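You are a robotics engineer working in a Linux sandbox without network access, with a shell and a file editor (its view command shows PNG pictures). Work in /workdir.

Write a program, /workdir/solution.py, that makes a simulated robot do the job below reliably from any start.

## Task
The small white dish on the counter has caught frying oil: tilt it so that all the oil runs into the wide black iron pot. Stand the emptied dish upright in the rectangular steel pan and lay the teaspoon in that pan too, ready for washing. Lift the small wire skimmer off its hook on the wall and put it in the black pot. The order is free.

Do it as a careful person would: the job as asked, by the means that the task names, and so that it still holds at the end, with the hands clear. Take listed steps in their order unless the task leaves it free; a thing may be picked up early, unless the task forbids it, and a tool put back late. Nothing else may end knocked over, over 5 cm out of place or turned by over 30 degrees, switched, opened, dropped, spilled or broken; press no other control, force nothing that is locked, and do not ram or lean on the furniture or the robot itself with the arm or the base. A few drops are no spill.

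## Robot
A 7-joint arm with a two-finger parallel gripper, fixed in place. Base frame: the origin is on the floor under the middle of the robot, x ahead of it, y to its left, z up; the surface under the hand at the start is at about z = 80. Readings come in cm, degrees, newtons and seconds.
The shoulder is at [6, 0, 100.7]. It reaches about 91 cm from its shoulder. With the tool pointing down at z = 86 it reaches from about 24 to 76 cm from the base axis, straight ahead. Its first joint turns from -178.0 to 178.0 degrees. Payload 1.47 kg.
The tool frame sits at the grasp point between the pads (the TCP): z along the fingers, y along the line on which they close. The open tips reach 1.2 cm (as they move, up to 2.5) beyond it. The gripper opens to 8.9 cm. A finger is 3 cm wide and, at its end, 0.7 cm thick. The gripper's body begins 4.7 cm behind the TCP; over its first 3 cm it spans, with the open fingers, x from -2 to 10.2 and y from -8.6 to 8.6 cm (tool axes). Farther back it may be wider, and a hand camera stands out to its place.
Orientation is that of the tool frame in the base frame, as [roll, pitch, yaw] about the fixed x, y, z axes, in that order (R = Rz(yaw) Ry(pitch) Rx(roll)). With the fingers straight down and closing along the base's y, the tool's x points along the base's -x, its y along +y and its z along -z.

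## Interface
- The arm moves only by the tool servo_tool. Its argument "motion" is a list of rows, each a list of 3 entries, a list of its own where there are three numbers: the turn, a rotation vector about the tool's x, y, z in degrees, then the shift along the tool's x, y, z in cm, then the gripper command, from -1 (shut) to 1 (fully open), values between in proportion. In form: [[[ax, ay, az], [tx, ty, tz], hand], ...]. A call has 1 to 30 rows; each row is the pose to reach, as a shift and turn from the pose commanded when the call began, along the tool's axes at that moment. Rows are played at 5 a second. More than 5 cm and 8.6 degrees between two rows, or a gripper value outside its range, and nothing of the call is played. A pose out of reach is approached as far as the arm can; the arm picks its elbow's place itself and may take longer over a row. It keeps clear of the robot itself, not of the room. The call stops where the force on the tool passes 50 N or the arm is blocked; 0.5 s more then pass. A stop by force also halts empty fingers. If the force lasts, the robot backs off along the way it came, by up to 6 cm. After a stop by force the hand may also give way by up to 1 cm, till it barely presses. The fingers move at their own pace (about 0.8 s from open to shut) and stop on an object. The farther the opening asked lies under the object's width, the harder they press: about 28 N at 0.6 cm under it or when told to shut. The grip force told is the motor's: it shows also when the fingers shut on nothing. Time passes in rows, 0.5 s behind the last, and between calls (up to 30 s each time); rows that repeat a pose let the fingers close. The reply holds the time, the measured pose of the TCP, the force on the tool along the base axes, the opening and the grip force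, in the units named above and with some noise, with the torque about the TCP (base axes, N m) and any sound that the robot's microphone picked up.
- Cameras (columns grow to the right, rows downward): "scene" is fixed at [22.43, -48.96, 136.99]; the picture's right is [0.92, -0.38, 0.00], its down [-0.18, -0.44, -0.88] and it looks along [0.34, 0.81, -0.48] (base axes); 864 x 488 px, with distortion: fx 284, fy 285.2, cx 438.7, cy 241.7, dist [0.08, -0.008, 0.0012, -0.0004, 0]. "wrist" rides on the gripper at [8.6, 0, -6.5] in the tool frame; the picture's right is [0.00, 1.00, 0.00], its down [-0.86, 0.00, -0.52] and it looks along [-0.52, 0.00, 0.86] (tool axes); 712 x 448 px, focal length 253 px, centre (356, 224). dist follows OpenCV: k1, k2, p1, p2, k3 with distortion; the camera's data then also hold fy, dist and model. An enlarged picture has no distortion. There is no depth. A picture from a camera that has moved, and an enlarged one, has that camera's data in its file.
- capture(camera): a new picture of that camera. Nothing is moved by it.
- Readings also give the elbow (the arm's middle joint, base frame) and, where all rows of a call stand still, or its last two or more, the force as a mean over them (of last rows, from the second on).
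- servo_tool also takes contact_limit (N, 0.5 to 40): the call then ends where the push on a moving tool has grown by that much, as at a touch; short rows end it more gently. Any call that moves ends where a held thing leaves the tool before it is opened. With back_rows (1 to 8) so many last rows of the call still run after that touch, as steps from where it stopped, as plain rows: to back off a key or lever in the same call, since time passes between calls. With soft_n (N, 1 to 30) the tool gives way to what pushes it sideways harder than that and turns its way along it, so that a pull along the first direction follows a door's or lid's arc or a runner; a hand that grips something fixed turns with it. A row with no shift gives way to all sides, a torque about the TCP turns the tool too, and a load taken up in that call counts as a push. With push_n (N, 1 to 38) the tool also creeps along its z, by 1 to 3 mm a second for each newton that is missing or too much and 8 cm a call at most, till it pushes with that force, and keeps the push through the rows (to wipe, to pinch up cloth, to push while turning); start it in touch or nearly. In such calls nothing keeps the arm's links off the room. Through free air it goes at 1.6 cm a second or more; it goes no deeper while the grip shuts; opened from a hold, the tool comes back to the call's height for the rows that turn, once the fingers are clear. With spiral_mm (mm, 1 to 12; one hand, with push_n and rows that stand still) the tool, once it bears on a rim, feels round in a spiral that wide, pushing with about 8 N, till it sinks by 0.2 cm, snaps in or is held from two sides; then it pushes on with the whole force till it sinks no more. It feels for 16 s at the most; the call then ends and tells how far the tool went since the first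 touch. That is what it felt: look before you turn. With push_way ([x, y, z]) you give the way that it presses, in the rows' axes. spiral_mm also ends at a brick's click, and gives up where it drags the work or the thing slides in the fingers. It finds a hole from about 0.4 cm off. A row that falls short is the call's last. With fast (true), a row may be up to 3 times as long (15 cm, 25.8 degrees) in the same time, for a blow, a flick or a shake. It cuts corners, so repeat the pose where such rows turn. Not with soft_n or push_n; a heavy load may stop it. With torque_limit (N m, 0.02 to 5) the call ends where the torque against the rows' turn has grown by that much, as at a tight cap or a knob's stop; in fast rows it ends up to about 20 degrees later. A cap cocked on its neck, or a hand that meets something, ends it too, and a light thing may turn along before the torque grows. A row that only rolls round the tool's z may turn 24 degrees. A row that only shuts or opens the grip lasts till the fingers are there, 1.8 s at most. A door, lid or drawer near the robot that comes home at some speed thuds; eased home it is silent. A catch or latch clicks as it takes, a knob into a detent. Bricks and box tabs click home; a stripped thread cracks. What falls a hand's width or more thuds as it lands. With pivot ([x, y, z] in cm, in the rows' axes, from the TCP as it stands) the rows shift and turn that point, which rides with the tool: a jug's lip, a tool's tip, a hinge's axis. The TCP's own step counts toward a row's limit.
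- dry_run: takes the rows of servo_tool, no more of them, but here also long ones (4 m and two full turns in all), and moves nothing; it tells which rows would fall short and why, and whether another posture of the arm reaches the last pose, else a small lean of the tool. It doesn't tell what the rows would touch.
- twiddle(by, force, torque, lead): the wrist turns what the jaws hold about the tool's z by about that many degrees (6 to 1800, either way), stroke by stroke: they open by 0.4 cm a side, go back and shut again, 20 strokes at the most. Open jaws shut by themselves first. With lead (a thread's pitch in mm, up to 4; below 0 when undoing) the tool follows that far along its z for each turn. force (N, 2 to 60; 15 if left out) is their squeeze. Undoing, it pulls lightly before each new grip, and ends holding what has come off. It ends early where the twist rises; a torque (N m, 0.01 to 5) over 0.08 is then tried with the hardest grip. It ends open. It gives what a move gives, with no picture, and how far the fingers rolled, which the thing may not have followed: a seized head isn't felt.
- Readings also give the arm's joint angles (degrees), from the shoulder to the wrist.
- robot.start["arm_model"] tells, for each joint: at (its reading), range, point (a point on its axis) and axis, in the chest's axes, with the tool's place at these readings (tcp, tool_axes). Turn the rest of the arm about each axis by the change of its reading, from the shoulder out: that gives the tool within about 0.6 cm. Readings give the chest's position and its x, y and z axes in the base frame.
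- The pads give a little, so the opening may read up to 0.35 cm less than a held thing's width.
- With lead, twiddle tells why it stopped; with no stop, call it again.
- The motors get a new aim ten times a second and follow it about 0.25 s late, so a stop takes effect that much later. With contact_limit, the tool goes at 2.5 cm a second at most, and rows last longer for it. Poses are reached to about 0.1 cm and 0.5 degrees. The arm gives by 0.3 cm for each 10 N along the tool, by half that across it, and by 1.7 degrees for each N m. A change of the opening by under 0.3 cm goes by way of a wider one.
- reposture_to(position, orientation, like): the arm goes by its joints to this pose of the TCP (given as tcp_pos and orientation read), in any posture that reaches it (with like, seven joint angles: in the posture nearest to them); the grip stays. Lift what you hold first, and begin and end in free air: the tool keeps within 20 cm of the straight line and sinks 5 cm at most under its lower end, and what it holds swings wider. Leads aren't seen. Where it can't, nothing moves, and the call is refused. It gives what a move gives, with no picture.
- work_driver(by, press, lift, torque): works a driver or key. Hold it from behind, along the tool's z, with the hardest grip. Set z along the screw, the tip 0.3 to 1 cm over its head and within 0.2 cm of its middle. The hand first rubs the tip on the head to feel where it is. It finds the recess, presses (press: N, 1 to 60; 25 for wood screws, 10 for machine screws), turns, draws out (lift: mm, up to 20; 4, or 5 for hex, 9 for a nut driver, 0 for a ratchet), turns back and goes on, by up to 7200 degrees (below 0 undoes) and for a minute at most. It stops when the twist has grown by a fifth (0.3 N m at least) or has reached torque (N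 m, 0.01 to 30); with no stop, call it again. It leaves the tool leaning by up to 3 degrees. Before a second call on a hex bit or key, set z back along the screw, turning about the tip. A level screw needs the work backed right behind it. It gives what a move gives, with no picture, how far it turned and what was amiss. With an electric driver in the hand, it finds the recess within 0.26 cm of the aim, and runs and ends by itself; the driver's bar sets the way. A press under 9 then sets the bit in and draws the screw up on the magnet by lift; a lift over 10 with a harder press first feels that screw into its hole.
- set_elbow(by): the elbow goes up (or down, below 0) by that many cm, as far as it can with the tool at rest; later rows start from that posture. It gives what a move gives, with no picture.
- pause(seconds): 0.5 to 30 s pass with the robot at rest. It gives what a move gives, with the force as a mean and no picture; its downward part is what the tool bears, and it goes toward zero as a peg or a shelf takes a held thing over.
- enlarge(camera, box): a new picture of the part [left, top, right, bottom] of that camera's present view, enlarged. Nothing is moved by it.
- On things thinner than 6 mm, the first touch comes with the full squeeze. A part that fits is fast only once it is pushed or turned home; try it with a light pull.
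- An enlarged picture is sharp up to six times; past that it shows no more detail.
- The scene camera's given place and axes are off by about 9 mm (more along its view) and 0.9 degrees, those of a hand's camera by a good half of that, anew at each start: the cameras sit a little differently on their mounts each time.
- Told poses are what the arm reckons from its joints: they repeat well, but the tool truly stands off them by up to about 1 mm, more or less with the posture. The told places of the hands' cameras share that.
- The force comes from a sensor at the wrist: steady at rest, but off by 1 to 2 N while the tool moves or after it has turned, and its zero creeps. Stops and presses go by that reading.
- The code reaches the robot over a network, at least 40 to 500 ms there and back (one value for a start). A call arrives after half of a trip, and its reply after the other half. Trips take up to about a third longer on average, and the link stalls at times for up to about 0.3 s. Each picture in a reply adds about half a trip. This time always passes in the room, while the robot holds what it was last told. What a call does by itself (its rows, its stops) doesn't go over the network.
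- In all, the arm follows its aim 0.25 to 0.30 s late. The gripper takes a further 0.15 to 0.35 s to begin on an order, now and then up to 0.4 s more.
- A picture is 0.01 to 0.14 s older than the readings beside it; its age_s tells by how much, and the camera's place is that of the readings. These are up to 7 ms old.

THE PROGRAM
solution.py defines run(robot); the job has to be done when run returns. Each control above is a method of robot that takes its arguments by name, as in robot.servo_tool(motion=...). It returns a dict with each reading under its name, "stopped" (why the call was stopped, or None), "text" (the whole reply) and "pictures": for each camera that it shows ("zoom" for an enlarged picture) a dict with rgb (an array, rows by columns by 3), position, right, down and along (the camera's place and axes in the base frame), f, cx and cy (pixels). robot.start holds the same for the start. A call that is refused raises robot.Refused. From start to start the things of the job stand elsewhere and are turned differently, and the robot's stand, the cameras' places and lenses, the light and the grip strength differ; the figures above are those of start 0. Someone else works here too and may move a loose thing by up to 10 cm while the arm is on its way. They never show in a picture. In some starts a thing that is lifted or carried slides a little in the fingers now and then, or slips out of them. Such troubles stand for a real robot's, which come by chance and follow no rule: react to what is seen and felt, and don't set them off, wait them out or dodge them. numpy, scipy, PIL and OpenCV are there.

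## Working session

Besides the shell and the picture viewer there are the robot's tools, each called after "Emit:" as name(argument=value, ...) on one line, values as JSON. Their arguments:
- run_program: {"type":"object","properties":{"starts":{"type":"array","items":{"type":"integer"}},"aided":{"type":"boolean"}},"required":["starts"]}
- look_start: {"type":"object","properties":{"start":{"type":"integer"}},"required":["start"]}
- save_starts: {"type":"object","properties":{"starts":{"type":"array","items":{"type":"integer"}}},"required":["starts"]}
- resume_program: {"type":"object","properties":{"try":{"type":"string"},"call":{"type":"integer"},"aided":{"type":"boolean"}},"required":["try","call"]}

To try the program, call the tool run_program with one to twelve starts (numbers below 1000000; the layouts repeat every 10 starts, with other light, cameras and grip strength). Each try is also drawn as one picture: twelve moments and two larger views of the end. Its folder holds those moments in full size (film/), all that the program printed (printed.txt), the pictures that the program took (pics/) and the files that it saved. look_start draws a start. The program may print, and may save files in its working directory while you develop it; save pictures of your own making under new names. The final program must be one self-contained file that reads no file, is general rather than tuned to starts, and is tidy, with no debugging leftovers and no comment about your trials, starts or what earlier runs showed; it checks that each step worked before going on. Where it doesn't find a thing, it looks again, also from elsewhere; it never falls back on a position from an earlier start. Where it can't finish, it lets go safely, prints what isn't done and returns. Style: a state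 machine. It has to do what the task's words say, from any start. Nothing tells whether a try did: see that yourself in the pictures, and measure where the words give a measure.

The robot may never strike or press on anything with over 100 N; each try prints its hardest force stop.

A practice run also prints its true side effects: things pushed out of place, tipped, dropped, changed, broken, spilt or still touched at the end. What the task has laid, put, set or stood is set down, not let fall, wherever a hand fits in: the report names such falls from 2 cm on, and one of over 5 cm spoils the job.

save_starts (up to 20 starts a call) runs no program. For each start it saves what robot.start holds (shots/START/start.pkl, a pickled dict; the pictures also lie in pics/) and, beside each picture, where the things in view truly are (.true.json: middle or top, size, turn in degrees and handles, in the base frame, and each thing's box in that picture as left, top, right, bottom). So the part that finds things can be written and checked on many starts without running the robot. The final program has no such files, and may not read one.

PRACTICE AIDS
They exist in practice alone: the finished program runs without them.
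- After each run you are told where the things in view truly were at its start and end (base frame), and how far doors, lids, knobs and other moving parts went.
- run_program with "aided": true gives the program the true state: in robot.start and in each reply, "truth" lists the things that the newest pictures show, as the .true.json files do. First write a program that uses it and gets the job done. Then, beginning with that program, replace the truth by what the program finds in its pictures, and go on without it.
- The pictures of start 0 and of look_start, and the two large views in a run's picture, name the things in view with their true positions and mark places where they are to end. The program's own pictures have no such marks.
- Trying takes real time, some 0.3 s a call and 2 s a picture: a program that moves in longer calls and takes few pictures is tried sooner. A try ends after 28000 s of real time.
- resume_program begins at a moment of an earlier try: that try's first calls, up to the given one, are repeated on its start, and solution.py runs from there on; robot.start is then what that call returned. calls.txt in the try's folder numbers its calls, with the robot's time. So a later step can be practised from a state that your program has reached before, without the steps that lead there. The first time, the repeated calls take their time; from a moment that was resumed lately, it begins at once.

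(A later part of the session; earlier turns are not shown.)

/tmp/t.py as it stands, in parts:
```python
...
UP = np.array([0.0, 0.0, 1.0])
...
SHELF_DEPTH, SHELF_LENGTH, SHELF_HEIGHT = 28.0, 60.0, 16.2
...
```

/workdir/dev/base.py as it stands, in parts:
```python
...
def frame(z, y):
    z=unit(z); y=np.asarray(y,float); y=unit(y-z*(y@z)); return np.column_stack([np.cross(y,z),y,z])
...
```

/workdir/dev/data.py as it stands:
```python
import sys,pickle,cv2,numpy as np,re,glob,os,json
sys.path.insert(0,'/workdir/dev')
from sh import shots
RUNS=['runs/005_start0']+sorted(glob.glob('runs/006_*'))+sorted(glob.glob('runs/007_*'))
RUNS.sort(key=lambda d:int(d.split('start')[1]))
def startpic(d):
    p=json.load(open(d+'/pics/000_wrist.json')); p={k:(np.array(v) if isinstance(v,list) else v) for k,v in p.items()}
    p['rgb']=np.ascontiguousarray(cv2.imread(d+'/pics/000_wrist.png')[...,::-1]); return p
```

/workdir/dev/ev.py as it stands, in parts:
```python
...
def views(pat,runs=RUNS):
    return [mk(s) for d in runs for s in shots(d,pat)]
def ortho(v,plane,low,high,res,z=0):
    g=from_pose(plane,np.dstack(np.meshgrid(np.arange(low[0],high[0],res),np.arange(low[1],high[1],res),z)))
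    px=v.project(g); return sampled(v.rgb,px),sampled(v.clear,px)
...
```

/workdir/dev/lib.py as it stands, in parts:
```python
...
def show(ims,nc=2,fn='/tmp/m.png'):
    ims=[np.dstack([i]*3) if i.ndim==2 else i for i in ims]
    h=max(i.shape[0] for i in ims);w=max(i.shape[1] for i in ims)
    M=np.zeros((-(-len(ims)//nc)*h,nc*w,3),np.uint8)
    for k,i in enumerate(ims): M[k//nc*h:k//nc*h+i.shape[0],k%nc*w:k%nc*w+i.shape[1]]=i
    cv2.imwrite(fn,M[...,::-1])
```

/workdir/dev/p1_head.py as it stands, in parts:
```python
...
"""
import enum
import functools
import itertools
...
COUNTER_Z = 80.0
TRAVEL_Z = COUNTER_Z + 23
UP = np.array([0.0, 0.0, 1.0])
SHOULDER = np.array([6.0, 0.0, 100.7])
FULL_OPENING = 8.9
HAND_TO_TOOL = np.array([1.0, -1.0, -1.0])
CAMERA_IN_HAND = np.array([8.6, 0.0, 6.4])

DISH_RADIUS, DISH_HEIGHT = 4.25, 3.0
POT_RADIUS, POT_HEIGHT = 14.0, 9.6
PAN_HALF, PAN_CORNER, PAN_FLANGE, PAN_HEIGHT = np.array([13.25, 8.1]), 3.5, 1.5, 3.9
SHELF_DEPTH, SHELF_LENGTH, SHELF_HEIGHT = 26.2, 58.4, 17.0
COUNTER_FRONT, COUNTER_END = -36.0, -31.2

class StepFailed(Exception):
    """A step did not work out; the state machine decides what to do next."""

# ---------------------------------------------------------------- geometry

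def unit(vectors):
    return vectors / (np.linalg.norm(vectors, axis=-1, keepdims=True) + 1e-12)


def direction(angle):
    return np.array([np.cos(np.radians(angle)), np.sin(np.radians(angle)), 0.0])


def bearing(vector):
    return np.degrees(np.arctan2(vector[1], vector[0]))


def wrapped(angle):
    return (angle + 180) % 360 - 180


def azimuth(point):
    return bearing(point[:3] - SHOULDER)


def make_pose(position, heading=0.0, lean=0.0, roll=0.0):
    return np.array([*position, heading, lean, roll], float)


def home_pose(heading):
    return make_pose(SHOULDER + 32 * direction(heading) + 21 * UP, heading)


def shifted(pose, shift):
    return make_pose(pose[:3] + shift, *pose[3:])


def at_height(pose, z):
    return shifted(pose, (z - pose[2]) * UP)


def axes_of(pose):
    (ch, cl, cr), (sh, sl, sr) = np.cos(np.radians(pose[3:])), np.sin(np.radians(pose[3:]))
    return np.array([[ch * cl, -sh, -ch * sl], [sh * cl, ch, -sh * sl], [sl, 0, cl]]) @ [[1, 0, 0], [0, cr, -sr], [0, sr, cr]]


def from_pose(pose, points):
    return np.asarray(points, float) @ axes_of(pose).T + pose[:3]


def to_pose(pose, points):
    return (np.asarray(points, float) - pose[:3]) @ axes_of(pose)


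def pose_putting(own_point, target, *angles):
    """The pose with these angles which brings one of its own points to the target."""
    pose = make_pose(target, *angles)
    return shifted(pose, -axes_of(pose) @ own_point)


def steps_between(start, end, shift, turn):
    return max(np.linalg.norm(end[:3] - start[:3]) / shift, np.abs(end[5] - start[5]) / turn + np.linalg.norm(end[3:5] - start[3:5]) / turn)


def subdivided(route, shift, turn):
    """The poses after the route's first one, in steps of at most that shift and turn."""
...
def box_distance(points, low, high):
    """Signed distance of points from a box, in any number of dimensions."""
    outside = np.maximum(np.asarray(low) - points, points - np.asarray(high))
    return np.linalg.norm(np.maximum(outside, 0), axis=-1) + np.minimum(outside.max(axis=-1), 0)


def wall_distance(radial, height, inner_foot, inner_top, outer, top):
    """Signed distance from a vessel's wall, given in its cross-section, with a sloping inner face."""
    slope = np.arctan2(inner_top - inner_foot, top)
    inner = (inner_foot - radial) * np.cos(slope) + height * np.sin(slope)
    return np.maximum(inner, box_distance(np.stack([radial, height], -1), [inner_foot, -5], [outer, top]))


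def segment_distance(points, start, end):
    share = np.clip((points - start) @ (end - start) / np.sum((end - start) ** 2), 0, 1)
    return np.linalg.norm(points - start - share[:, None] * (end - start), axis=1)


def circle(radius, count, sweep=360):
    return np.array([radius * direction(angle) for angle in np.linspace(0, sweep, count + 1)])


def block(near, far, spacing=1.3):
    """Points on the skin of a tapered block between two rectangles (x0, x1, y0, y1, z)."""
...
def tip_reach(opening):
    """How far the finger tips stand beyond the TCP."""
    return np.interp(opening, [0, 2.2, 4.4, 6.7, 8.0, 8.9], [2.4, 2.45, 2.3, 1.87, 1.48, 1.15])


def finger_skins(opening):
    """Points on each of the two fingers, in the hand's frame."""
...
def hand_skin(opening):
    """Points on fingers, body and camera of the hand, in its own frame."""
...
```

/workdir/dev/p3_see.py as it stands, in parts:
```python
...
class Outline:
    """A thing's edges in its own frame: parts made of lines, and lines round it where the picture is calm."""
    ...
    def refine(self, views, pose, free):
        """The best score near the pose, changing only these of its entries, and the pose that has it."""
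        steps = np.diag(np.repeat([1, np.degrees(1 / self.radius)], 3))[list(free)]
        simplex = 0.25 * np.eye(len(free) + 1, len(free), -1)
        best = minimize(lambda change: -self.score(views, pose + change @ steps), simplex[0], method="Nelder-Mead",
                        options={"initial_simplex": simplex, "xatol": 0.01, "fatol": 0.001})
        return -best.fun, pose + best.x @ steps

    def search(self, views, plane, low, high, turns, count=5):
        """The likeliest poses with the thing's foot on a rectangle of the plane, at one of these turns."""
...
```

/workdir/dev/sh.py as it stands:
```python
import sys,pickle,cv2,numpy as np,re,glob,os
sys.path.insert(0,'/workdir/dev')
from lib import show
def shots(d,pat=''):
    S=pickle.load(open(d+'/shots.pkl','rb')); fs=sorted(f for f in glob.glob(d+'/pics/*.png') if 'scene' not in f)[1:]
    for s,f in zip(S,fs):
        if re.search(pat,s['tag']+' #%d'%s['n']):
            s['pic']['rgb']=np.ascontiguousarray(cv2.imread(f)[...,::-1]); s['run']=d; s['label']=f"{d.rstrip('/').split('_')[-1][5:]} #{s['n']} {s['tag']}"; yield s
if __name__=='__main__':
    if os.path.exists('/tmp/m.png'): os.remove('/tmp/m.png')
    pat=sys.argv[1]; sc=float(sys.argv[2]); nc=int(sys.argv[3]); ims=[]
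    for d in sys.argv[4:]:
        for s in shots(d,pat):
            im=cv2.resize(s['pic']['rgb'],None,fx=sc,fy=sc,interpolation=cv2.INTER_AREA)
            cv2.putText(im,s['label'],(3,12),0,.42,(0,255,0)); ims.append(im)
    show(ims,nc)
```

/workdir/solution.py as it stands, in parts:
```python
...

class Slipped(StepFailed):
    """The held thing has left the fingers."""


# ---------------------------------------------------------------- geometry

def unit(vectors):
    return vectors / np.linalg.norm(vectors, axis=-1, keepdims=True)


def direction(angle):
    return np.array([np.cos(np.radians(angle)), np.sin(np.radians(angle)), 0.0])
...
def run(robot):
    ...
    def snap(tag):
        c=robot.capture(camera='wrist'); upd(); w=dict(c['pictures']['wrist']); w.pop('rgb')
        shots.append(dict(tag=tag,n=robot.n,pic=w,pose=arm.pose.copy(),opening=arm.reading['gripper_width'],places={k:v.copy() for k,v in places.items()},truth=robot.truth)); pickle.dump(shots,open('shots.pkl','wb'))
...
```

View /tmp/m.png

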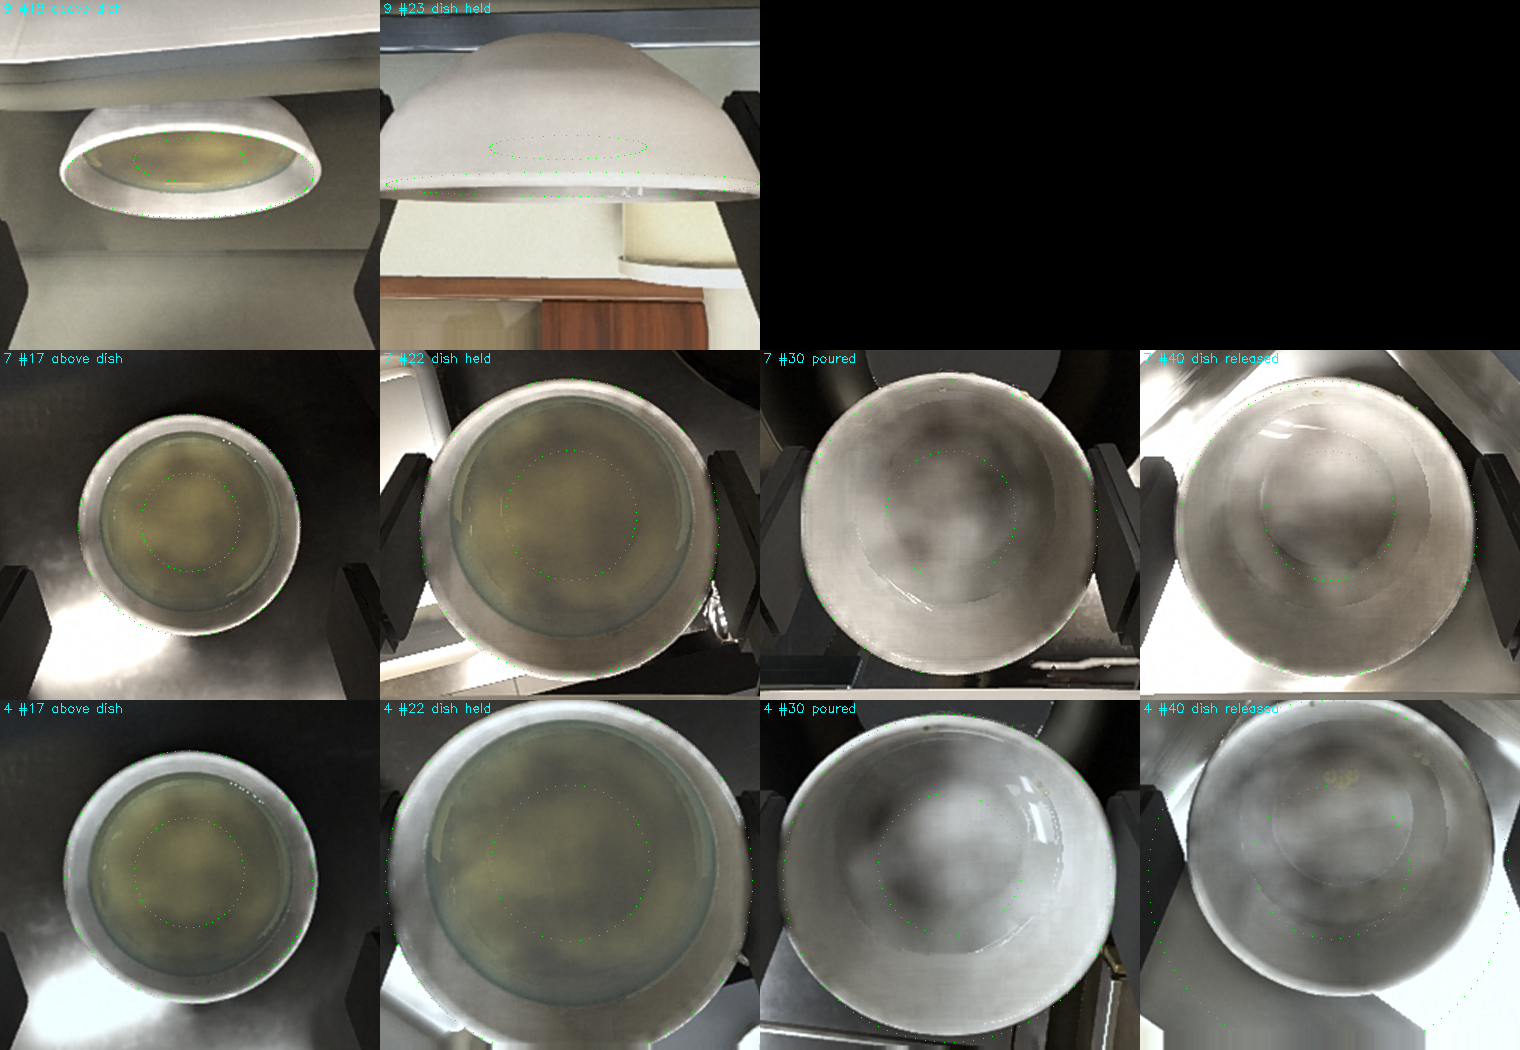

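```bash
cd /workdir && cat > /tmp/d.py <<'EOF'
exec(open('/workdir/dev/ev.py').read())
np.set_printoptions(precision=2,suppress=True,linewidth=200)
for tag in ('above dish','look dish'):
    V=views(tag,RUNS[1:])
    for r in (4.08,4.12,4.16,4.2,4.24):
        O=Outline(.25,[circle(r,48)+2.9*UP]); R=[O.refine([v],v.s['P']['dish'],(0,1)) for v in V]
        E=np.array([(p-v.s['P']['dish'])[:2] for (s,p),v in zip(R,V)]); print(tag,r,'%.3f'%np.mean([s for s,p in R]),E.mean(0),E.std(0))
O=OUTLINES['skimmer']
for d in RUNS[1:]:
    o=[]; V=views('wall|skimmer (far|near)',[d]); K=V[0].s['P']['kitchen']; T=make_pose(V[0].s['P']['skimmer'][:3]+12*UP,K[3],90)
    wall=make_pose(from_pose(K,[SHELF_DEPTH,0,0]),K[3],90)
    r=sorted([O.refine(V[:1],p,(0,1,2)) for p in O.search(V[:1],wall,(30,-50),(70,40),[0],8)],key=lambda x:-x[0])
    f=[s for s,p in r if np.linalg.norm(p[:3]-T[:3])>3]+[0]
    o.append('%.2f/%.2f %s'%(r[0][0],f[0],to_pose(T,r[0][1][:3]))); p=r[0][1]
    for k in (2,3):
        s,p=O.refine(V[:k],p,(0,1,2)); o.append('%.2f %s'%(s,to_pose(T,p[:3])))
    for v in views('look pot',[d]):
        pot=v.s['P']['pot']; c=O.search([v],shifted(pot,5.2*UP),(-4,-4),(4,4),range(0,360,4),6)
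        s,p=max([O.refine([v],p,range(5)) for p in c],key=lambda x:x[0]); t=[t for t in v.s['truth'] if 'small' in t['name']][0]
        o.append('pot %.2f %s ln %.0f'%(s,p[:3]-t['centre'],p[4]))
    for v in views('poured|survey #9',[d])[-1:]:
        pot=v.s['P']['pot']; c=O.search([v],shifted(pot,5.2*UP),(-4,-4),(4,4),range(0,360,4),6)
        o.append('empty %.2f'%max([O.refine([v],p,range(5))[0] for p in c]+[0]))
    print(d[14:],' | '.join(o))
EOF
python3 /tmp/d.py
```

```text
above dish 4.08 0.414 [ 0.07 -0.04] [0.12 0.17]
above dish 4.12 0.461 [ 0.09 -0.04] [0.09 0.14]
above dish 4.16 0.499 [ 0.08 -0.01] [0.09 0.14]
above dish 4.2 0.528 [0.07 0.  ] [0.16 0.11]
above dish 4.24 0.561 [ 0.01 -0.  ] [0.18 0.11]
look dish 4.08 0.492 [0.18 0.03] [0.1  0.15]
look dish 4.12 0.522 [0.16 0.02] [0.1  0.13]
look dish 4.16 0.541 [0.12 0.03] [0.1  0.11]
look dish 4.2 0.574 [0.04 0.02] [0.1  0.11]
look dish 4.24 0.640 [-0.02  0.03] [0.09 0.11]
1 0.32/0.12 [-0.09 -0.05  0.  ] | 0.33 [-0.1   0.01 -0.19] | 0.35 [-0.07  0.07 -0.31] | pot 0.43 [-0.   -0.08 -0.16] ln 4 | empty 0.00
2 0.39/0.15 [-0.07 -0.1  -0.35] | 0.38 [-0.04 -0.07 -0.39] | 0.40 [-0.01 -0.09 -0.39] | pot 0.52 [ 0.23 -0.08 -0.06] ln 6 | empty 0.00
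3 0.34/0.15 [-0.1   0.01  0.03] | 0.33 [-0.07  0.09 -0.19] | 0.34 [-0.07  0.15 -0.3 ] | pot 0.50 [0.1  0.14 0.05] ln 7 | empty 0.08
4 0.38/0.13 [ 0.18 -0.03 -0.13] | 0.38 [ 0.17 -0.09 -0.05] | 0.39 [ 0.17 -0.01 -0.18] | pot 0.43 [-0.1  -0.16  0.19] ln 9 | empty 0.00
5 0.39/0.15 [-0.01  0.08 -0.15] | 0.37 [-0.02  0.11 -0.2 ] | 0.39 [ 0.01  0.13 -0.33] | pot 0.43 [-0.06  0.1  -0.18] ln 9 | empty 0.00
6 0.33/0.14 [ 0.05 -0.08 -0.07] | 0.33 [ 0.02 -0.1  -0.05] | 0.35 [ 0.01 -0.05 -0.18] | pot 0.41 [-0.15 -0.01  0.02] ln 5 | empty 0.00
7 0.35/0.15 [-0.2   0.09 -0.15] | 0.35 [-0.22  0.09 -0.16] | 0.37 [-0.22  0.11 -0.23] | pot 0.41 [-0.15 -0.09 -0.66] ln 5 | empty 0.00
8 0.37/0.15 [-0.19 -0.16 -0.27] | 0.36 [-0.16 -0.07 -0.38] | 0.38 [-0.12 -0.13 -0.27] | pot 0.39 [ 0.05 -0.1  -0.25] ln 3 | empty 0.00
9 0.35/0.14 [ 0.11  0.08 -0.09] | 0.37 [ 0.08  0.14 -0.25] | 0.38 [ 0.09  0.16 -0.35] | pot 0.50 [ 0.17  0.04 -0.02] ln 5 | empty 0.04
10 0.41/0.17 [ 0.07  0.21 -0.4 ] | 0.41 [ 0.14  0.14 -0.32] | 0.42 [ 0.17  0.14 -0.33] | pot 0.40 [0.06 0.19 0.  ] ln 8 | empty 0.00
11 0.34/0.14 [-0.01 -0.3  -0.11] | 0.35 [ 0.04 -0.28 -0.13] | 0.36 [ 0.05 -0.18 -0.25] | pot 0.45 [-0.06 -0.16  0.1 ] ln 7 | empty 0.00
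12 0.37/0.17 [-0.    0.03 -0.39] | 0.37 [ 0.02 -0.01 -0.35] | 0.39 [ 0.    0.04 -0.43] | pot 0.42 [ 0.18  0.08 -0.01] ln 6 | empty 0.00
13 0.35/0.14 [ 0.01 -0.1  -0.2 ] | 0.35 [ 0.03 -0.09 -0.22] | 0.36 [ 0.06 -0.14 -0.3 ] | pot 0.40 [ 0.09 -0.2  -0.1 ] ln 5 | empty 0.00
14 0.36/0.13 [ 0.1   0.19 -0.12] | 0.35 [ 0.09  0.09 -0.02] | 0.37 [ 0.12  0.15 -0.2 ] | pot 0.39 [ 0.14  0.1  -0.44] ln 3 | empty 0.08
15 0.38/0.15 [-0.1  -0.04 -0.39] | 0.36 [-0.06 -0.04 -0.43] | 0.37 [-0.07 -0.08 -0.43] | pot 0.42 [ 0.1  -0.17 -0.02] ln 8 | empty 0.00
16 0.38/0.13 [-0.13  0.08 -0.28] | 0.38 [-0.13  0.07 -0.29] | 0.39 [-0.11  0.1  -0.29] | pot 0.40 [-0.03  0.   -0.47] ln 5 | empty 0.03
19 0.33/0.14 [-0.18  0.19 -0.09] | 0.34 [-0.14  0.21 -0.17] | 0.35 [-0.12  0.23 -0.29] | pot 0.43 [ 0.04  0.08 -0.22] ln 4 | empty 0.10
```

```bash
cd /workdir && cat > /tmp/d.py <<'EOF'
exec(open('/workdir/dev/ev.py').read())
np.set_printoptions(precision=2,suppress=True,linewidth=200)
VV={tag:views(tag,RUNS[1:]) for tag in ('above dish','look dish')}
for r,z in ((4.25,2.85),(4.25,2.95),(4.28,2.85),(4.28,2.95),(4.31,2.85),(4.31,2.95),(4.35,2.85)):
    o=[];EE=[]
    for tag,V in VV.items():
        O=Outline(.25,[circle(r,48)+z*UP]); R=[O.refine([v],v.s['P']['dish'],(0,1)) for v in V]
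        E=np.array([(p-v.s['P']['dish'])[:2] for (s,p),v in zip(R,V)]); o+=['%.3f'%np.mean([s for s,p in R]),E.mean(0),E.std(0)]; EE.append(E)
    print(r,z,*o,(EE[0]-EE[1]).std(0))
ims=[]
for d in RUNS[1:13]:
    V=views('survey',[d]); K=V[0].s['P']['kitchen']; votes=0;n=0
    for v in V:
        im,m=ortho(v,K,(-40,-35),(15,55),.33,6); c=im.astype(float)
        votes=votes+m*((c[...,0]>1.7*c[...,1])&(c[...,0]>1.7*c[...,2])&(c[...,0]>70)); n=n+m
    ims.append((255*votes/np.maximum(n,2)).astype(np.uint8))
show(ims+[im],7)
EOF
python3 /tmp/d.py
```

```text
4.25 2.85 0.555 [ 0.02 -0.  ] [0.2  0.11] 0.644 [-0.01  0.03] [0.09 0.11] [0.16 0.06]
4.25 2.95 0.542 [-0.04  0.  ] [0.11 0.11] 0.661 [-0.03  0.03] [0.09 0.11] [0.07 0.05]
4.28 2.85 0.540 [-0.02  0.01] [0.12 0.11] 0.670 [-0.02  0.03] [0.09 0.11] [0.06 0.06]
4.28 2.95 0.486 [-0.01  0.01] [0.18 0.11] 0.670 [-0.03  0.03] [0.09 0.11] [0.14 0.05]
4.31 2.85 0.480 [-0.01  0.02] [0.13 0.11] 0.663 [-0.03  0.03] [0.09 0.11] [0.07 0.06]
4.31 2.95 0.394 [0.04 0.02] [0.19 0.13] 0.645 [-0.04  0.03] [0.09 0.11] [0.18 0.09]
4.35 2.85 0.379 [0.05 0.06] [0.23 0.14] 0.602 [-0.04  0.03] [0.09 0.11] [0.21 0.1 ]
```

View /tmp/m.png

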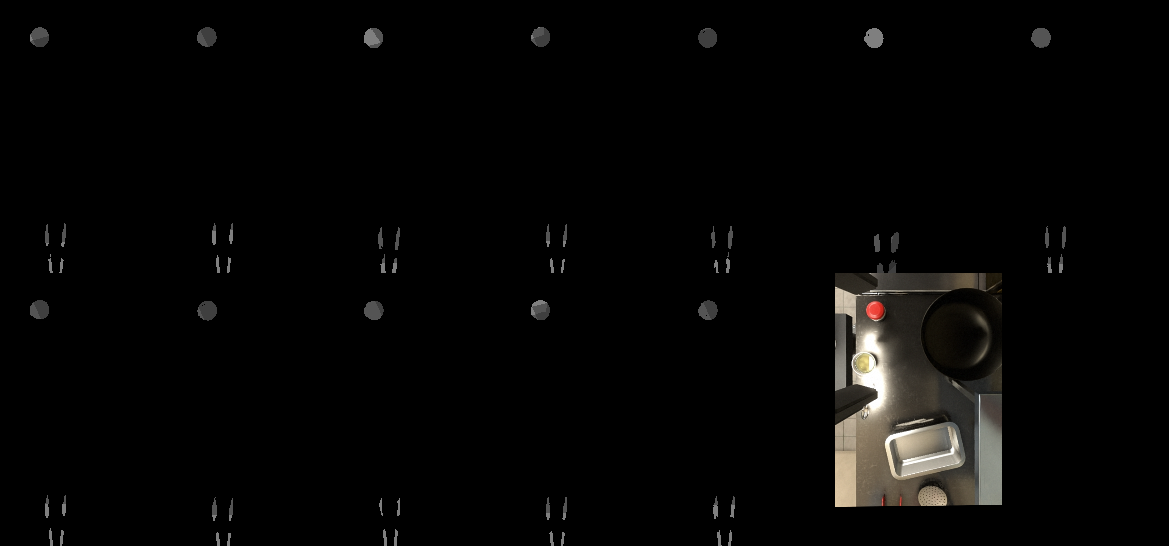

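```bash
cd /workdir && python3 - <<'EOF'
s=open('dev/p1_head.py').read()
s=s.replace("import enum\n","import dataclasses\nimport enum\n")
s=s.replace('''def pose_putting(''','''def pose_of(position, axes):
    return make_pose(position, bearing(axes[:, 0]), bearing([np.hypot(*axes[:2, 0]), axes[2, 0]]), bearing(axes[2, :0:-1]))


def composed(frame, pose):
    return pose_of(from_pose(frame, pose[:3]), axes_of(frame) @ axes_of(pose))


def relative(frame, pose):
    return pose_of(to_pose(frame, pose[:3]), axes_of(frame).T @ axes_of(pose))


def untwisted(pose):
    """The same pose of the hand, with its heading in the winding that the wrist can take there."""
    return make_pose(pose[:3], azimuth(pose) + wrapped(pose[3] - azimuth(pose)), *pose[4:])


def pose_putting(''')
s=s.replace('''def steps_between(start, end, shift, turn):
    return max(np.linalg.norm(end[:3] - start[:3]) / shift, np.abs(end[5] - start[5]) / turn + np.linalg.norm(end[3:5] - start[3:5]) / turn)
''','''def gap(first, second):
    return np.linalg.norm(first[:3] - second[:3])


def steps_between(start, end, shift, turn):
    heading, lean, roll = np.abs(end[3:] - start[3:])
    return max(gap(start, end) / shift, np.hypot(heading + roll, lean) / turn)
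''')
s=s.replace("TRAVEL_Z = COUNTER_Z + 23\n","TRAVEL_HEIGHTS = COUNTER_Z + 16, COUNTER_Z + 24, COUNTER_Z + 32\n")
s=s.replace("POT_RADIUS, POT_HEIGHT = 14.0, 9.6\n","POT_RADIUS, POT_HEIGHT = 14.0, 9.6\nTIMER_RADIUS, TIMER_HEIGHT = 3.2, 6.3\nVESSEL_FLOOR = 0.4\n")
s=s.replace("CAMERA_IN_HAND = np.array([8.6, 0.0, 6.4])\n","CAMERA_IN_HAND = np.array([8.6, 0.0, 6.4])\nWRIST_IN_HAND = np.array([0.0, 0.0, 24.7])\n")
open('dev/p1_head.py','w').write(s)
EOF
cat > dev/p2_arm.py <<'EOF'
# ---------------------------------------------------------------- the arm

class Kinematics:
    """The arm's joints, to foresee the postures it takes along a route."""

    def __init__(self, start):
        model, chest = start["arm_model"], np.array(start["chest position"])
        self.reference = np.array(model["at"])
        self.low, self.high = np.array(model["range"]).T
        self.points = np.array(model["point"]) + chest
        self.axes = unit(np.array(model["axis"]))
        self.tcp = np.array(model["tcp"]) + chest
        self.hand = np.array(model["tool_axes"]).T * HAND_TO_TOOL

    def forward(self, joints):
        """TCP, the hand's axes, and each joint's point and axis."""
        turns = Rotation.from_rotvec(self.axes * (joints - self.reference)[:, None], degrees=True).as_matrix()
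        rotation, shift, points, axes = np.eye(3), np.zeros(3), [], []
        for point, axis, turn in zip(self.points, self.axes, turns):
            points.append(rotation @ point + shift)
            axes.append(rotation @ axis)
            shift = shift + rotation @ (point - turn @ point)
            rotation = rotation @ turn
        return rotation @ self.tcp + shift, rotation @ self.hand, np.array(points), np.array(axes)

    def solve(self, joints, pose, rounds=12):
        """The joints that reach the pose with the least change, or None."""
        wanted = axes_of(pose)
        for _ in range(rounds):
            tcp, hand, points, axes = self.forward(joints)
            error = np.r_[(pose[:3] - tcp) / 30, Rotation.from_matrix(wanted @ hand.T).as_rotvec()]
            if np.linalg.norm(error) < 0.003:
                return joints
            jacobian = np.vstack([np.cross(axes, tcp - points).T / 30, axes.T])
            step = np.degrees(jacobian.T @ np.linalg.solve(jacobian @ jacobian.T + 1e-4 * np.eye(6), error))
            joints = joints + step * min(1, 12 / np.abs(step).max())
        return None

    def slack(self, joints):
        """Degrees left to the nearest end of a joint."""
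        return min((joints - self.low).min(), (self.high - joints).min())


class Arm:
    """Moves the hand along routes of poses and knows what it holds."""

    def __init__(self, robot):
        self.robot, self.reading = robot, robot.start
        self.pose = pose_of(self.reading["tcp_pos"], self.tool_axes * HAND_TO_TOOL)
        self.opening = FULL_OPENING
        self.held, self.held_pose, self.held_width = None, None, None

    @property
    def joints(self):
        return np.array(self.reading["joint angles"])

    @property
    def width(self):
        return self.reading["gripper_width"]

    @property
    def tool_axes(self):
        return Rotation.from_euler("xyz", self.reading["orientation"], degrees=True).as_matrix()

    @property
    def load(self):
        """Points on the held thing in the hand's frame, as a list of no or one array."""
        return [from_pose(self.held_pose, BODIES[self.held])] if self.held else []

    @property
    def skin(self):
        return np.vstack([hand_skin(self.width), *self.load])

    def pose_setting(self, target):
        """The pose of the hand which gives the held thing this pose."""
        return untwisted(composed(target, relative(self.held_pose, np.zeros(6))))

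    def row(self, turn, shift):
        return [list(map(float, turn)), list(map(float, shift)), 2 * self.opening / FULL_OPENING - 1]

    def rows(self, poses):
        axes, rows, turn = self.tool_axes, [], np.zeros(3)
        for pose in poses:
            before, turn = turn, Rotation.from_matrix(axes.T @ axes_of(pose) * HAND_TO_TOOL).as_rotvec(degrees=True)
            if np.linalg.norm(turn - before) > 180:
                turn = turn - 360 * unit(turn)
            rows.append(self.row(turn, (pose[:3] - self.reading["tcp_pos"]) @ axes))
        return rows

    def can_follow(self, route):
        rows = self.rows(subdivided([self.pose, *route], 20, 20)[:30])
        return "would fall short" not in self.robot.dry_run(motion=rows)

    def note(self, reading):
        self.reading = reading
        if self.held and (self.width < self.held_width / 3 or "left the tool" in (reading["stopped"] or "")):
            lost, self.held = self.held, None
            raise Slipped(lost)

    def take_home_posture(self, heading):
        """Elbow up and wrist in the middle of its range. The hand has to be high in free air."""
        home = home_pose(heading)
        reading = self.robot.reposture_to(position=home[:3].tolist(), orientation=[180, 0, float(heading)],
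                                          like=[float(heading), -22, 0, 96, 0, 106, 0])
        self.reading = reading
        self.pose = untwisted(pose_of(reading["tcp_pos"], self.tool_axes * HAND_TO_TOOL))
        self.note(reading)
        if steps_between(self.pose, home, 0.5, 2) > 1:
            raise StepFailed("the arm did not reach its home posture")

    def play(self, poses, **options):
        """One call. Returns whether it ran to its end."""
        way = [self.pose, *subdivided([self.pose, *poses], 1, 0.3)]
        self.reading = self.robot.servo_tool(motion=self.rows(poses), **options)
        finished = not self.reading["stopped"] and "out of reach" not in self.reading["text"]
        self.pose = way[-1]
        if not finished:
            tcp, axes = np.array(self.reading["tcp_pos"]), self.tool_axes * HAND_TO_TOOL
            nearest = min(way, key=lambda pose: gap(pose, tcp) + 50 * np.linalg.norm(axes_of(pose) - axes))
            self.pose = make_pose(tcp, *nearest[3:])
        self.note(self.reading)
        return finished

    def move(self, *route, speed=18.0, turn_rate=38.0):
        """Follows the route, easing in and out, at up to that many cm and degrees a second."""
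        route = np.array([self.pose, *route])
        lengths = [steps_between(a, b, speed / 5, turn_rate / 5) + 1e-6 for a, b in itertools.pairwise(route)]
        marks = np.r_[0, np.cumsum(lengths)]
        calls = int(np.ceil(marks[-1] / 26))
        for call in range(calls):
            count = int(np.ceil(marks[-1] / calls)) + 3
            pace = np.minimum(np.minimum(np.arange(count) + 1, count - np.arange(count)), 4)
            times = (call + np.cumsum(pace) / pace.sum()) * marks[-1] / calls
            if not self.play(np.column_stack([np.interp(times, marks, part) for part in route.T])):
                raise StepFailed(f"a move was cut short ({self.reading['stopped'] or 'out of reach'})")

    def feel(self, pose, speed=2.5, force=3.0):
        """Goes straight to the pose but stops at a touch. Returns whether there was one."""
        poses = subdivided([self.pose, pose], speed / 5, 2)
        return not all(self.play(poses[first:first + 30], contact_limit=force) for first in range(0, len(poses), 30))

    def wait(self, seconds):
        self.note(self.robot.pause(seconds=seconds))

    def set_opening(self, opening):
        self.held = None
        if opening != self.opening:
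            self.opening = opening
            self.note(self.robot.servo_tool(motion=[self.row(np.zeros(3), np.zeros(3))]))

    def grip(self, name, place, least, most):
        """Shuts the fingers on the thing at that place; they have to stop within these widths."""
        opening = self.opening
        self.set_opening(0.0)
        width = self.width
        if not least <= width <= most:
            self.set_opening(opening)
            raise StepFailed(f"the fingers shut to {width} cm, which is no good hold on the {name}")
        self.held, self.held_pose, self.held_width = name, relative(self.pose, place), width


# ---------------------------------------------------------------- keeping clear

class Room:
    """Where the kitchen's furniture and the loose things were last seen."""

    def __init__(self):
        self.kitchen = None
        self.places = {}

    @property
    def to_wall(self):
        return direction(self.kitchen[3])

    def outside(self, vessel, points):
        """How far points lie outside the rim of the pot or the pan, seen from above."""
        flat = to_pose(self.places[vessel], points)[..., :2]
        if vessel == "pot":
            return np.linalg.norm(flat, axis=-1) - POT_RADIUS
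        return box_distance(flat, PAN_CORNER - PAN_HALF, PAN_HALF - PAN_CORNER) - PAN_CORNER

    def holds(self, vessel, name):
        if vessel not in self.places or name not in self.places:
            return False
        points = from_pose(self.places[name], BODIES[name])
        rim = COUNTER_Z + (POT_HEIGHT if vessel == "pot" else PAN_HEIGHT)
        return self.outside(vessel, points).max() < 0 and points[:, 2].mean() < rim

    def floor_under(self, point):
        if box_distance(to_pose(self.kitchen, point), (0, 0, SHELF_HEIGHT - 1), (99, SHELF_LENGTH, 99)) < 0:
            return COUNTER_Z + SHELF_HEIGHT
        return COUNTER_Z + VESSEL_FLOOR * any(self.outside(vessel, point) < 0 for vessel in {"pot", "pan"} & set(self.places))

    def distances_from(self, name, points):
        local = to_pose(self.places[name], points)
        if name == "pot":
            return wall_distance(self.outside(name, points), local[:, 2], -3.5, -0.5, 0, POT_HEIGHT)
        if name == "pan":
            return wall_distance(self.outside(name, points), local[:, 2], -2.6, -PAN_FLANGE, 0, PAN_HEIGHT)
        if name in ("spoon", "skimmer"):
            return box_distance(local, BODIES[name].min(axis=0), BODIES[name].max(axis=0))
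        top = (DISH_RADIUS, DISH_HEIGHT) if name == "dish" else (TIMER_RADIUS, TIMER_HEIGHT)
        return box_distance(np.column_stack([np.hypot(local[:, 0], local[:, 1]), local[:, 2]]), (-9, -5), top)

    def distances(self, points, ignore=()):
        """Each point's distance from the nearest obstacle. Finger tips may come close to the counter."""
        local = to_pose(self.kitchen, points)
        low, high = local.min(axis=0) - 10, local.max(axis=0) + 10
        found = [box_distance(local, *box) for box in FIXTURES.values() if (box[0] < high).all() and (low < box[1]).all()]
        found += [self.distances_from(name, points) for name in self.places if name not in ignore]
        return np.min([local[:, 2] + 1.5, *found], axis=0)

    def clearance(self, poses, skin, ignore=()):
        return self.distances(np.vstack([from_pose(pose, skin) for pose in poses]), ignore).min()


class Planner:
    """Picks routes that the arm can follow without touching anything."""

    def __init__(self, arm, room):
        self.arm, self.room, self.kinematics = arm, room, Kinematics(arm.robot.start)

    @staticmethod
    def strain(pose):
        """A small cost for poses that twist the wrist far or fold or stretch the arm."""
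        twist = abs(pose[3] - azimuth(pose))
        wrist = gap(from_pose(pose, WRIST_IN_HAND), SHOULDER)
        return twist / 900 + max(twist - 120, 0) / 100 + max(30 - wrist, wrist - 64, 0) / 6

    def descents(self, cost, route, skin, ignore, enough):
        """Options to enter the route from above or, to get under the shelf, from the room's side."""
        inner = self.room.clearance([route[0], *subdivided(route, 3, 9)], skin, ignore)
        for back in (0, 6, 12) if inner > 0.2 else ():
            outer = shifted(route[0], back * (0.3 * UP - self.room.to_wall))
            clear = min(inner, self.room.clearance(subdivided([route[0], outer, shifted(outer, 9 * UP)], 3, 9), skin, ignore))
            yield cost + self.strain(route[-1]) - min(clear, enough) + back / 100, [outer, *route]
            if clear >= min(inner, enough):
                break

    def way_to(self, pose, skin, ignore=()):
        """Up to the lowest travel height that is clear, across, and down to the pose."""
        start = self.arm.pose
        for height in TRAVEL_HEIGHTS:
            across = [at_height(start, max(start[2], height)), at_height(pose, max(pose[2], height))]
            if self.room.clearance([across[0], *subdivided(across, 3, 9)], skin, ignore) > 2.4:
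                break
        return [*across, pose]

    def touches(self, route, skin, ignore):
        margin = min(0.2, self.room.clearance([self.arm.pose], skin, ignore) - 0.1)
        return self.room.clearance(subdivided(route, 2, 5), skin, ignore) < margin

    def effort(self, route):
        """A cost for swinging joints fast or near their ends; endless where the arm's links can't follow."""
        joints, skin = self.arm.joints, self.arm.skin[::4]
        least_slack = min(6, self.kinematics.slack(joints) - 0.5)
        effort = 0.0
        for pose in subdivided([self.arm.pose, *route], 2.5, 7):
            before, joints = joints, self.kinematics.solve(joints, pose)
            if joints is None or self.kinematics.slack(joints) < least_slack:
                return np.inf
            elbow, wrist = self.kinematics.forward(joints)[2][3:5]
            hand = from_pose(pose, skin)
            if (self.room.distances(np.vstack([np.linspace(elbow, wrist, 8), from_pose(pose, WRIST_IN_HAND)])).min() < 8
                    or segment_distance(hand, SHOULDER - 30 * UP, SHOULDER).min() < 9
                    or segment_distance(hand, SHOULDER, elbow).min() < 9):
                return np.inf
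            effort = max(effort, (np.abs(joints - before).max() - 14) / 30, (20 - self.kinematics.slack(joints)) / 30)
        return effort

    def choose(self, purpose, options, skin=None, ignore=()):
        """Of (cost, route) options, the cheapest that works: the way to its start, and the route.

        The skin is what has to stay clear along the route itself, if that is not the hand as it is now.
        """
        travelling = self.arm.skin
        rated = []
        for cost, route in sorted(options, key=lambda option: option[0])[:120]:
            if len(rated) >= 12 or sum(total < cost for total, _, _ in rated) >= 3:
                break
            way = self.way_to(route[0], travelling, ignore)
            if not (self.touches([self.arm.pose, *way], travelling, ignore)
                    or self.touches(route, travelling if skin is None else skin, ignore)):
                total = cost + self.effort([*way, *route])
                rated += [(total, way, route)] if total < np.inf else []
        for _, way, route in sorted(rated, key=lambda option: option[0]):
            if self.arm.can_follow([*way, *route]):
                return way, route
        raise StepFailed(f"there is no clear way to {purpose}")


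EOF
python3 - <<'EOF'
s=open('/workdir/dev/p1_head.py').read()
s=s.replace('''

# ---------------------------------------------------------------- geometry''','''

class Slipped(StepFailed):
    """The held thing has left the fingers."""

    def __init__(self, name):
        super().__init__(f"the {name} has slipped out of the fingers")
        self.name = name


# ---------------------------------------------------------------- geometry''')
open('/workdir/dev/p1_head.py','w').write(s)
EOF
cat > dev/p3_see.py <<'EOF'
# ---------------------------------------------------------------- pictures

def edge_field(rgb):
    """Edges as vectors at twice their normal's angle, and their strength, which levels off with contrast."""
    shades = cv2.GaussianBlur(np.sqrt(rgb.astype(np.float32) + 10), None, 0.7)
    right, down = (cv2.Scharr(shades, cv2.CV_32F, *order, scale=1 / 32) for order in ((1, 0), (0, 1)))
    field = np.dstack([(right ** 2 - down ** 2).mean(axis=2), (2 * right * down).mean(axis=2)])
    shading = np.sqrt(sum((cv2.GaussianBlur(slope, None, 4) ** 2).mean(axis=2) for slope in (right, down)))
    strength = np.maximum(np.sqrt(np.linalg.norm(field, axis=2)) - shading, 0)
    strength /= cv2.GaussianBlur(cv2.dilate(strength, np.ones((3, 3))), None, 1) + 0.25
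    return cv2.GaussianBlur(np.dstack([unit(field), np.ones_like(strength)]) * strength[..., None], None, 0.8)


def texture(rgb):
    """A grey picture without the slow changes of light."""
    shades = np.log(cv2.cvtColor(rgb, cv2.COLOR_RGB2GRAY).astype(np.float32) + 25)
    detail = cv2.GaussianBlur(shades, None, 0.8) - cv2.GaussianBlur(shades, None, 5)
    return (128 + 120 * np.tanh(4 * detail)).astype(np.uint8)


def sampled(image, pixels, border=cv2.BORDER_CONSTANT):
    return cv2.remap(image, np.clip(pixels, -9, 9999).astype(np.float32), None, cv2.INTER_LINEAR, borderMode=border)


@dataclasses.dataclass
class View:
    """A picture of the hand camera."""

    picture: dict
    mount: np.ndarray  # the camera's shift and turn from its told place
    blockers: list  # clouds of points which hide what lies behind them
    scale: float = 1.0

    def __post_init__(self):
        picture = self.picture
        told = Rotation.from_matrix(np.column_stack([picture["right"], picture["down"], picture["along"]]))
        self.origin = picture["position"] + told.apply(self.mount[:3])
        self.axes = (told * Rotation.from_rotvec(self.mount[3:], degrees=True)).as_matrix()
        self.focal, self.centre = self.scale * picture["f"], self.scale * np.array([picture["cx"], picture["cy"]]) - 0.5

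    def project(self, points):
        local = (points - self.origin) @ self.axes
        return local[..., :2] / np.maximum(local[..., 2:], 0.01) * self.focal + self.centre

    def rays(self, pixels):
        return unit(np.column_stack([(pixels - self.centre) / self.focal, np.ones(len(pixels))]) @ self.axes.T)

    def share_seen(self, points):
        return sampled(self.clear, self.project(points[None])).mean()

    @functools.cached_property
    def rgb(self):
        return cv2.resize(np.asarray(self.picture["rgb"], np.uint8), None, None, self.scale, self.scale, cv2.INTER_AREA)

    @functools.cached_property
    def clear(self):
        """1 where no blocker hides the room."""
        mask = np.ones(self.rgb.shape[:2], np.uint8)
        for points in self.blockers:
            ahead = points[(points - self.origin) @ self.axes[:, 2] > 1]
            if len(ahead):
                cv2.fillConvexPoly(mask, cv2.convexHull(self.project(ahead).astype(np.int32)), 0)
        return cv2.erode(mask, np.ones((5, 5)), borderValue=0)

    @functools.cached_property
    def edges(self):
        """The edge field, with the mask as its last layer."""
        return np.dstack([edge_field(self.rgb), np.ones_like(self.clear)]) * self.clear[..., None]

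    @property
    def counter_homography(self):
        lens = np.array([[self.focal, 0, self.centre[0]], [0, self.focal, self.centre[1]], [0, 0, 1]])
        return lens @ self.axes.T @ np.column_stack([direction(0), direction(90), COUNTER_Z * UP - self.origin])


def matches(first, second):
    """Pixels of the same spots in two views."""
    warp, size = first.counter_homography @ np.linalg.inv(second.counter_homography), first.clear.shape[::-1]
    here = texture(first.rgb)
    there = texture(cv2.warpPerspective(second.rgb, warp, size, flags=cv2.INTER_CUBIC, borderMode=cv2.BORDER_REPLICATE))
    shared = cv2.erode(first.clear & cv2.warpPerspective(second.clear, warp, size), np.ones((15, 15)), borderValue=0)
    spots = cv2.goodFeaturesToTrack(here, 300, 0.03, 7, mask=shared, blockSize=5)
    if spots is None:
        return np.zeros((2, 0, 2))
    found, tracked, mismatch = cv2.calcOpticalFlowPyrLK(here, there, spots, None, winSize=(13, 13))
    back = cv2.calcOpticalFlowPyrLK(there, here, found, None, winSize=(13, 13))[0]
    good = (tracked > 0) & (mismatch < 20) & (np.linalg.norm(back - spots, axis=2) < 0.3)
    return spots[good], cv2.perspectiveTransform(found, np.linalg.inv(warp))[good]


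def camera_mount(views):
    """The mount with which the rays of matching pixels meet."""
    pairs = [(a, b, *matches(views[a], views[b])) for a, b in itertools.combinations(range(len(views)), 2)
             if gap(views[a].origin, views[b].origin) > 3]

    def misses(mount):
        mounted, found = [dataclasses.replace(view, mount=mount) for view in views], [0.3 * mount]
        for a, b, here, there in pairs:
            base, rays = unit(mounted[b].origin - mounted[a].origin), mounted[b].rays(there)
            planes = np.cross(base, mounted[a].rays(here)), np.cross(base, rays)
            found.append(mounted[a].focal * (planes[0] * rays).sum(axis=1) / np.linalg.norm(np.hstack(planes), axis=1))
        return np.concatenate(found)

    mount = np.zeros(6)
    for tolerance in (3, 1, 0.3, 0.15):
        mount = least_squares(misses, mount, loss="cauchy", f_scale=tolerance).x
    if np.sum(np.abs(misses(mount)) < 0.3) < 80:
        raise StepFailed("the pictures have too little in common to gauge the camera")
    return mount


class Outline:
    """A thing's edges in its own frame.

    Each part is a list of lines. Along the busy lines the picture has edges of any direction, and
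    along the calm ones it has none. A score of 'sure' or more tells the thing from its look-alikes.
    """

    def __init__(self, *parts, spacing, sure, turns=(0,), busy=(), calm=()):
        parts = [*parts, busy, calm] if busy else [*parts, calm]
        points, tangents, owners = [], [], []
        for owner, lines in enumerate(parts):
            for line in map(np.array, lines):
                marks = np.r_[0, np.cumsum(np.linalg.norm(np.diff(line, axis=0), axis=1))]
                stops = np.linspace(0, marks[-1], int(marks[-1] / spacing) + 2)
                line = np.column_stack([np.interp(stops, marks, values) for values in line.T])
                points += list((line[1:] + line[:-1]) / 2)
                tangents += list(unit(np.diff(line, axis=0)))
                owners += [owner] * (len(line) - 1)
        self.spacing, self.sure, self.turns = spacing, sure, turns
        self.points, self.tangents = np.array(points), np.array(tangents)
        self.radius = np.linalg.norm(self.points[:, :2], axis=1).max()
        members = np.equal.outer(range(len(parts)), owners)
        self.weights = members / np.maximum(members.sum(axis=1, keepdims=True), 1)
        self.undirected = members[-2 if busy else -1:].any(axis=0)

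    def wanted(self, tangents):
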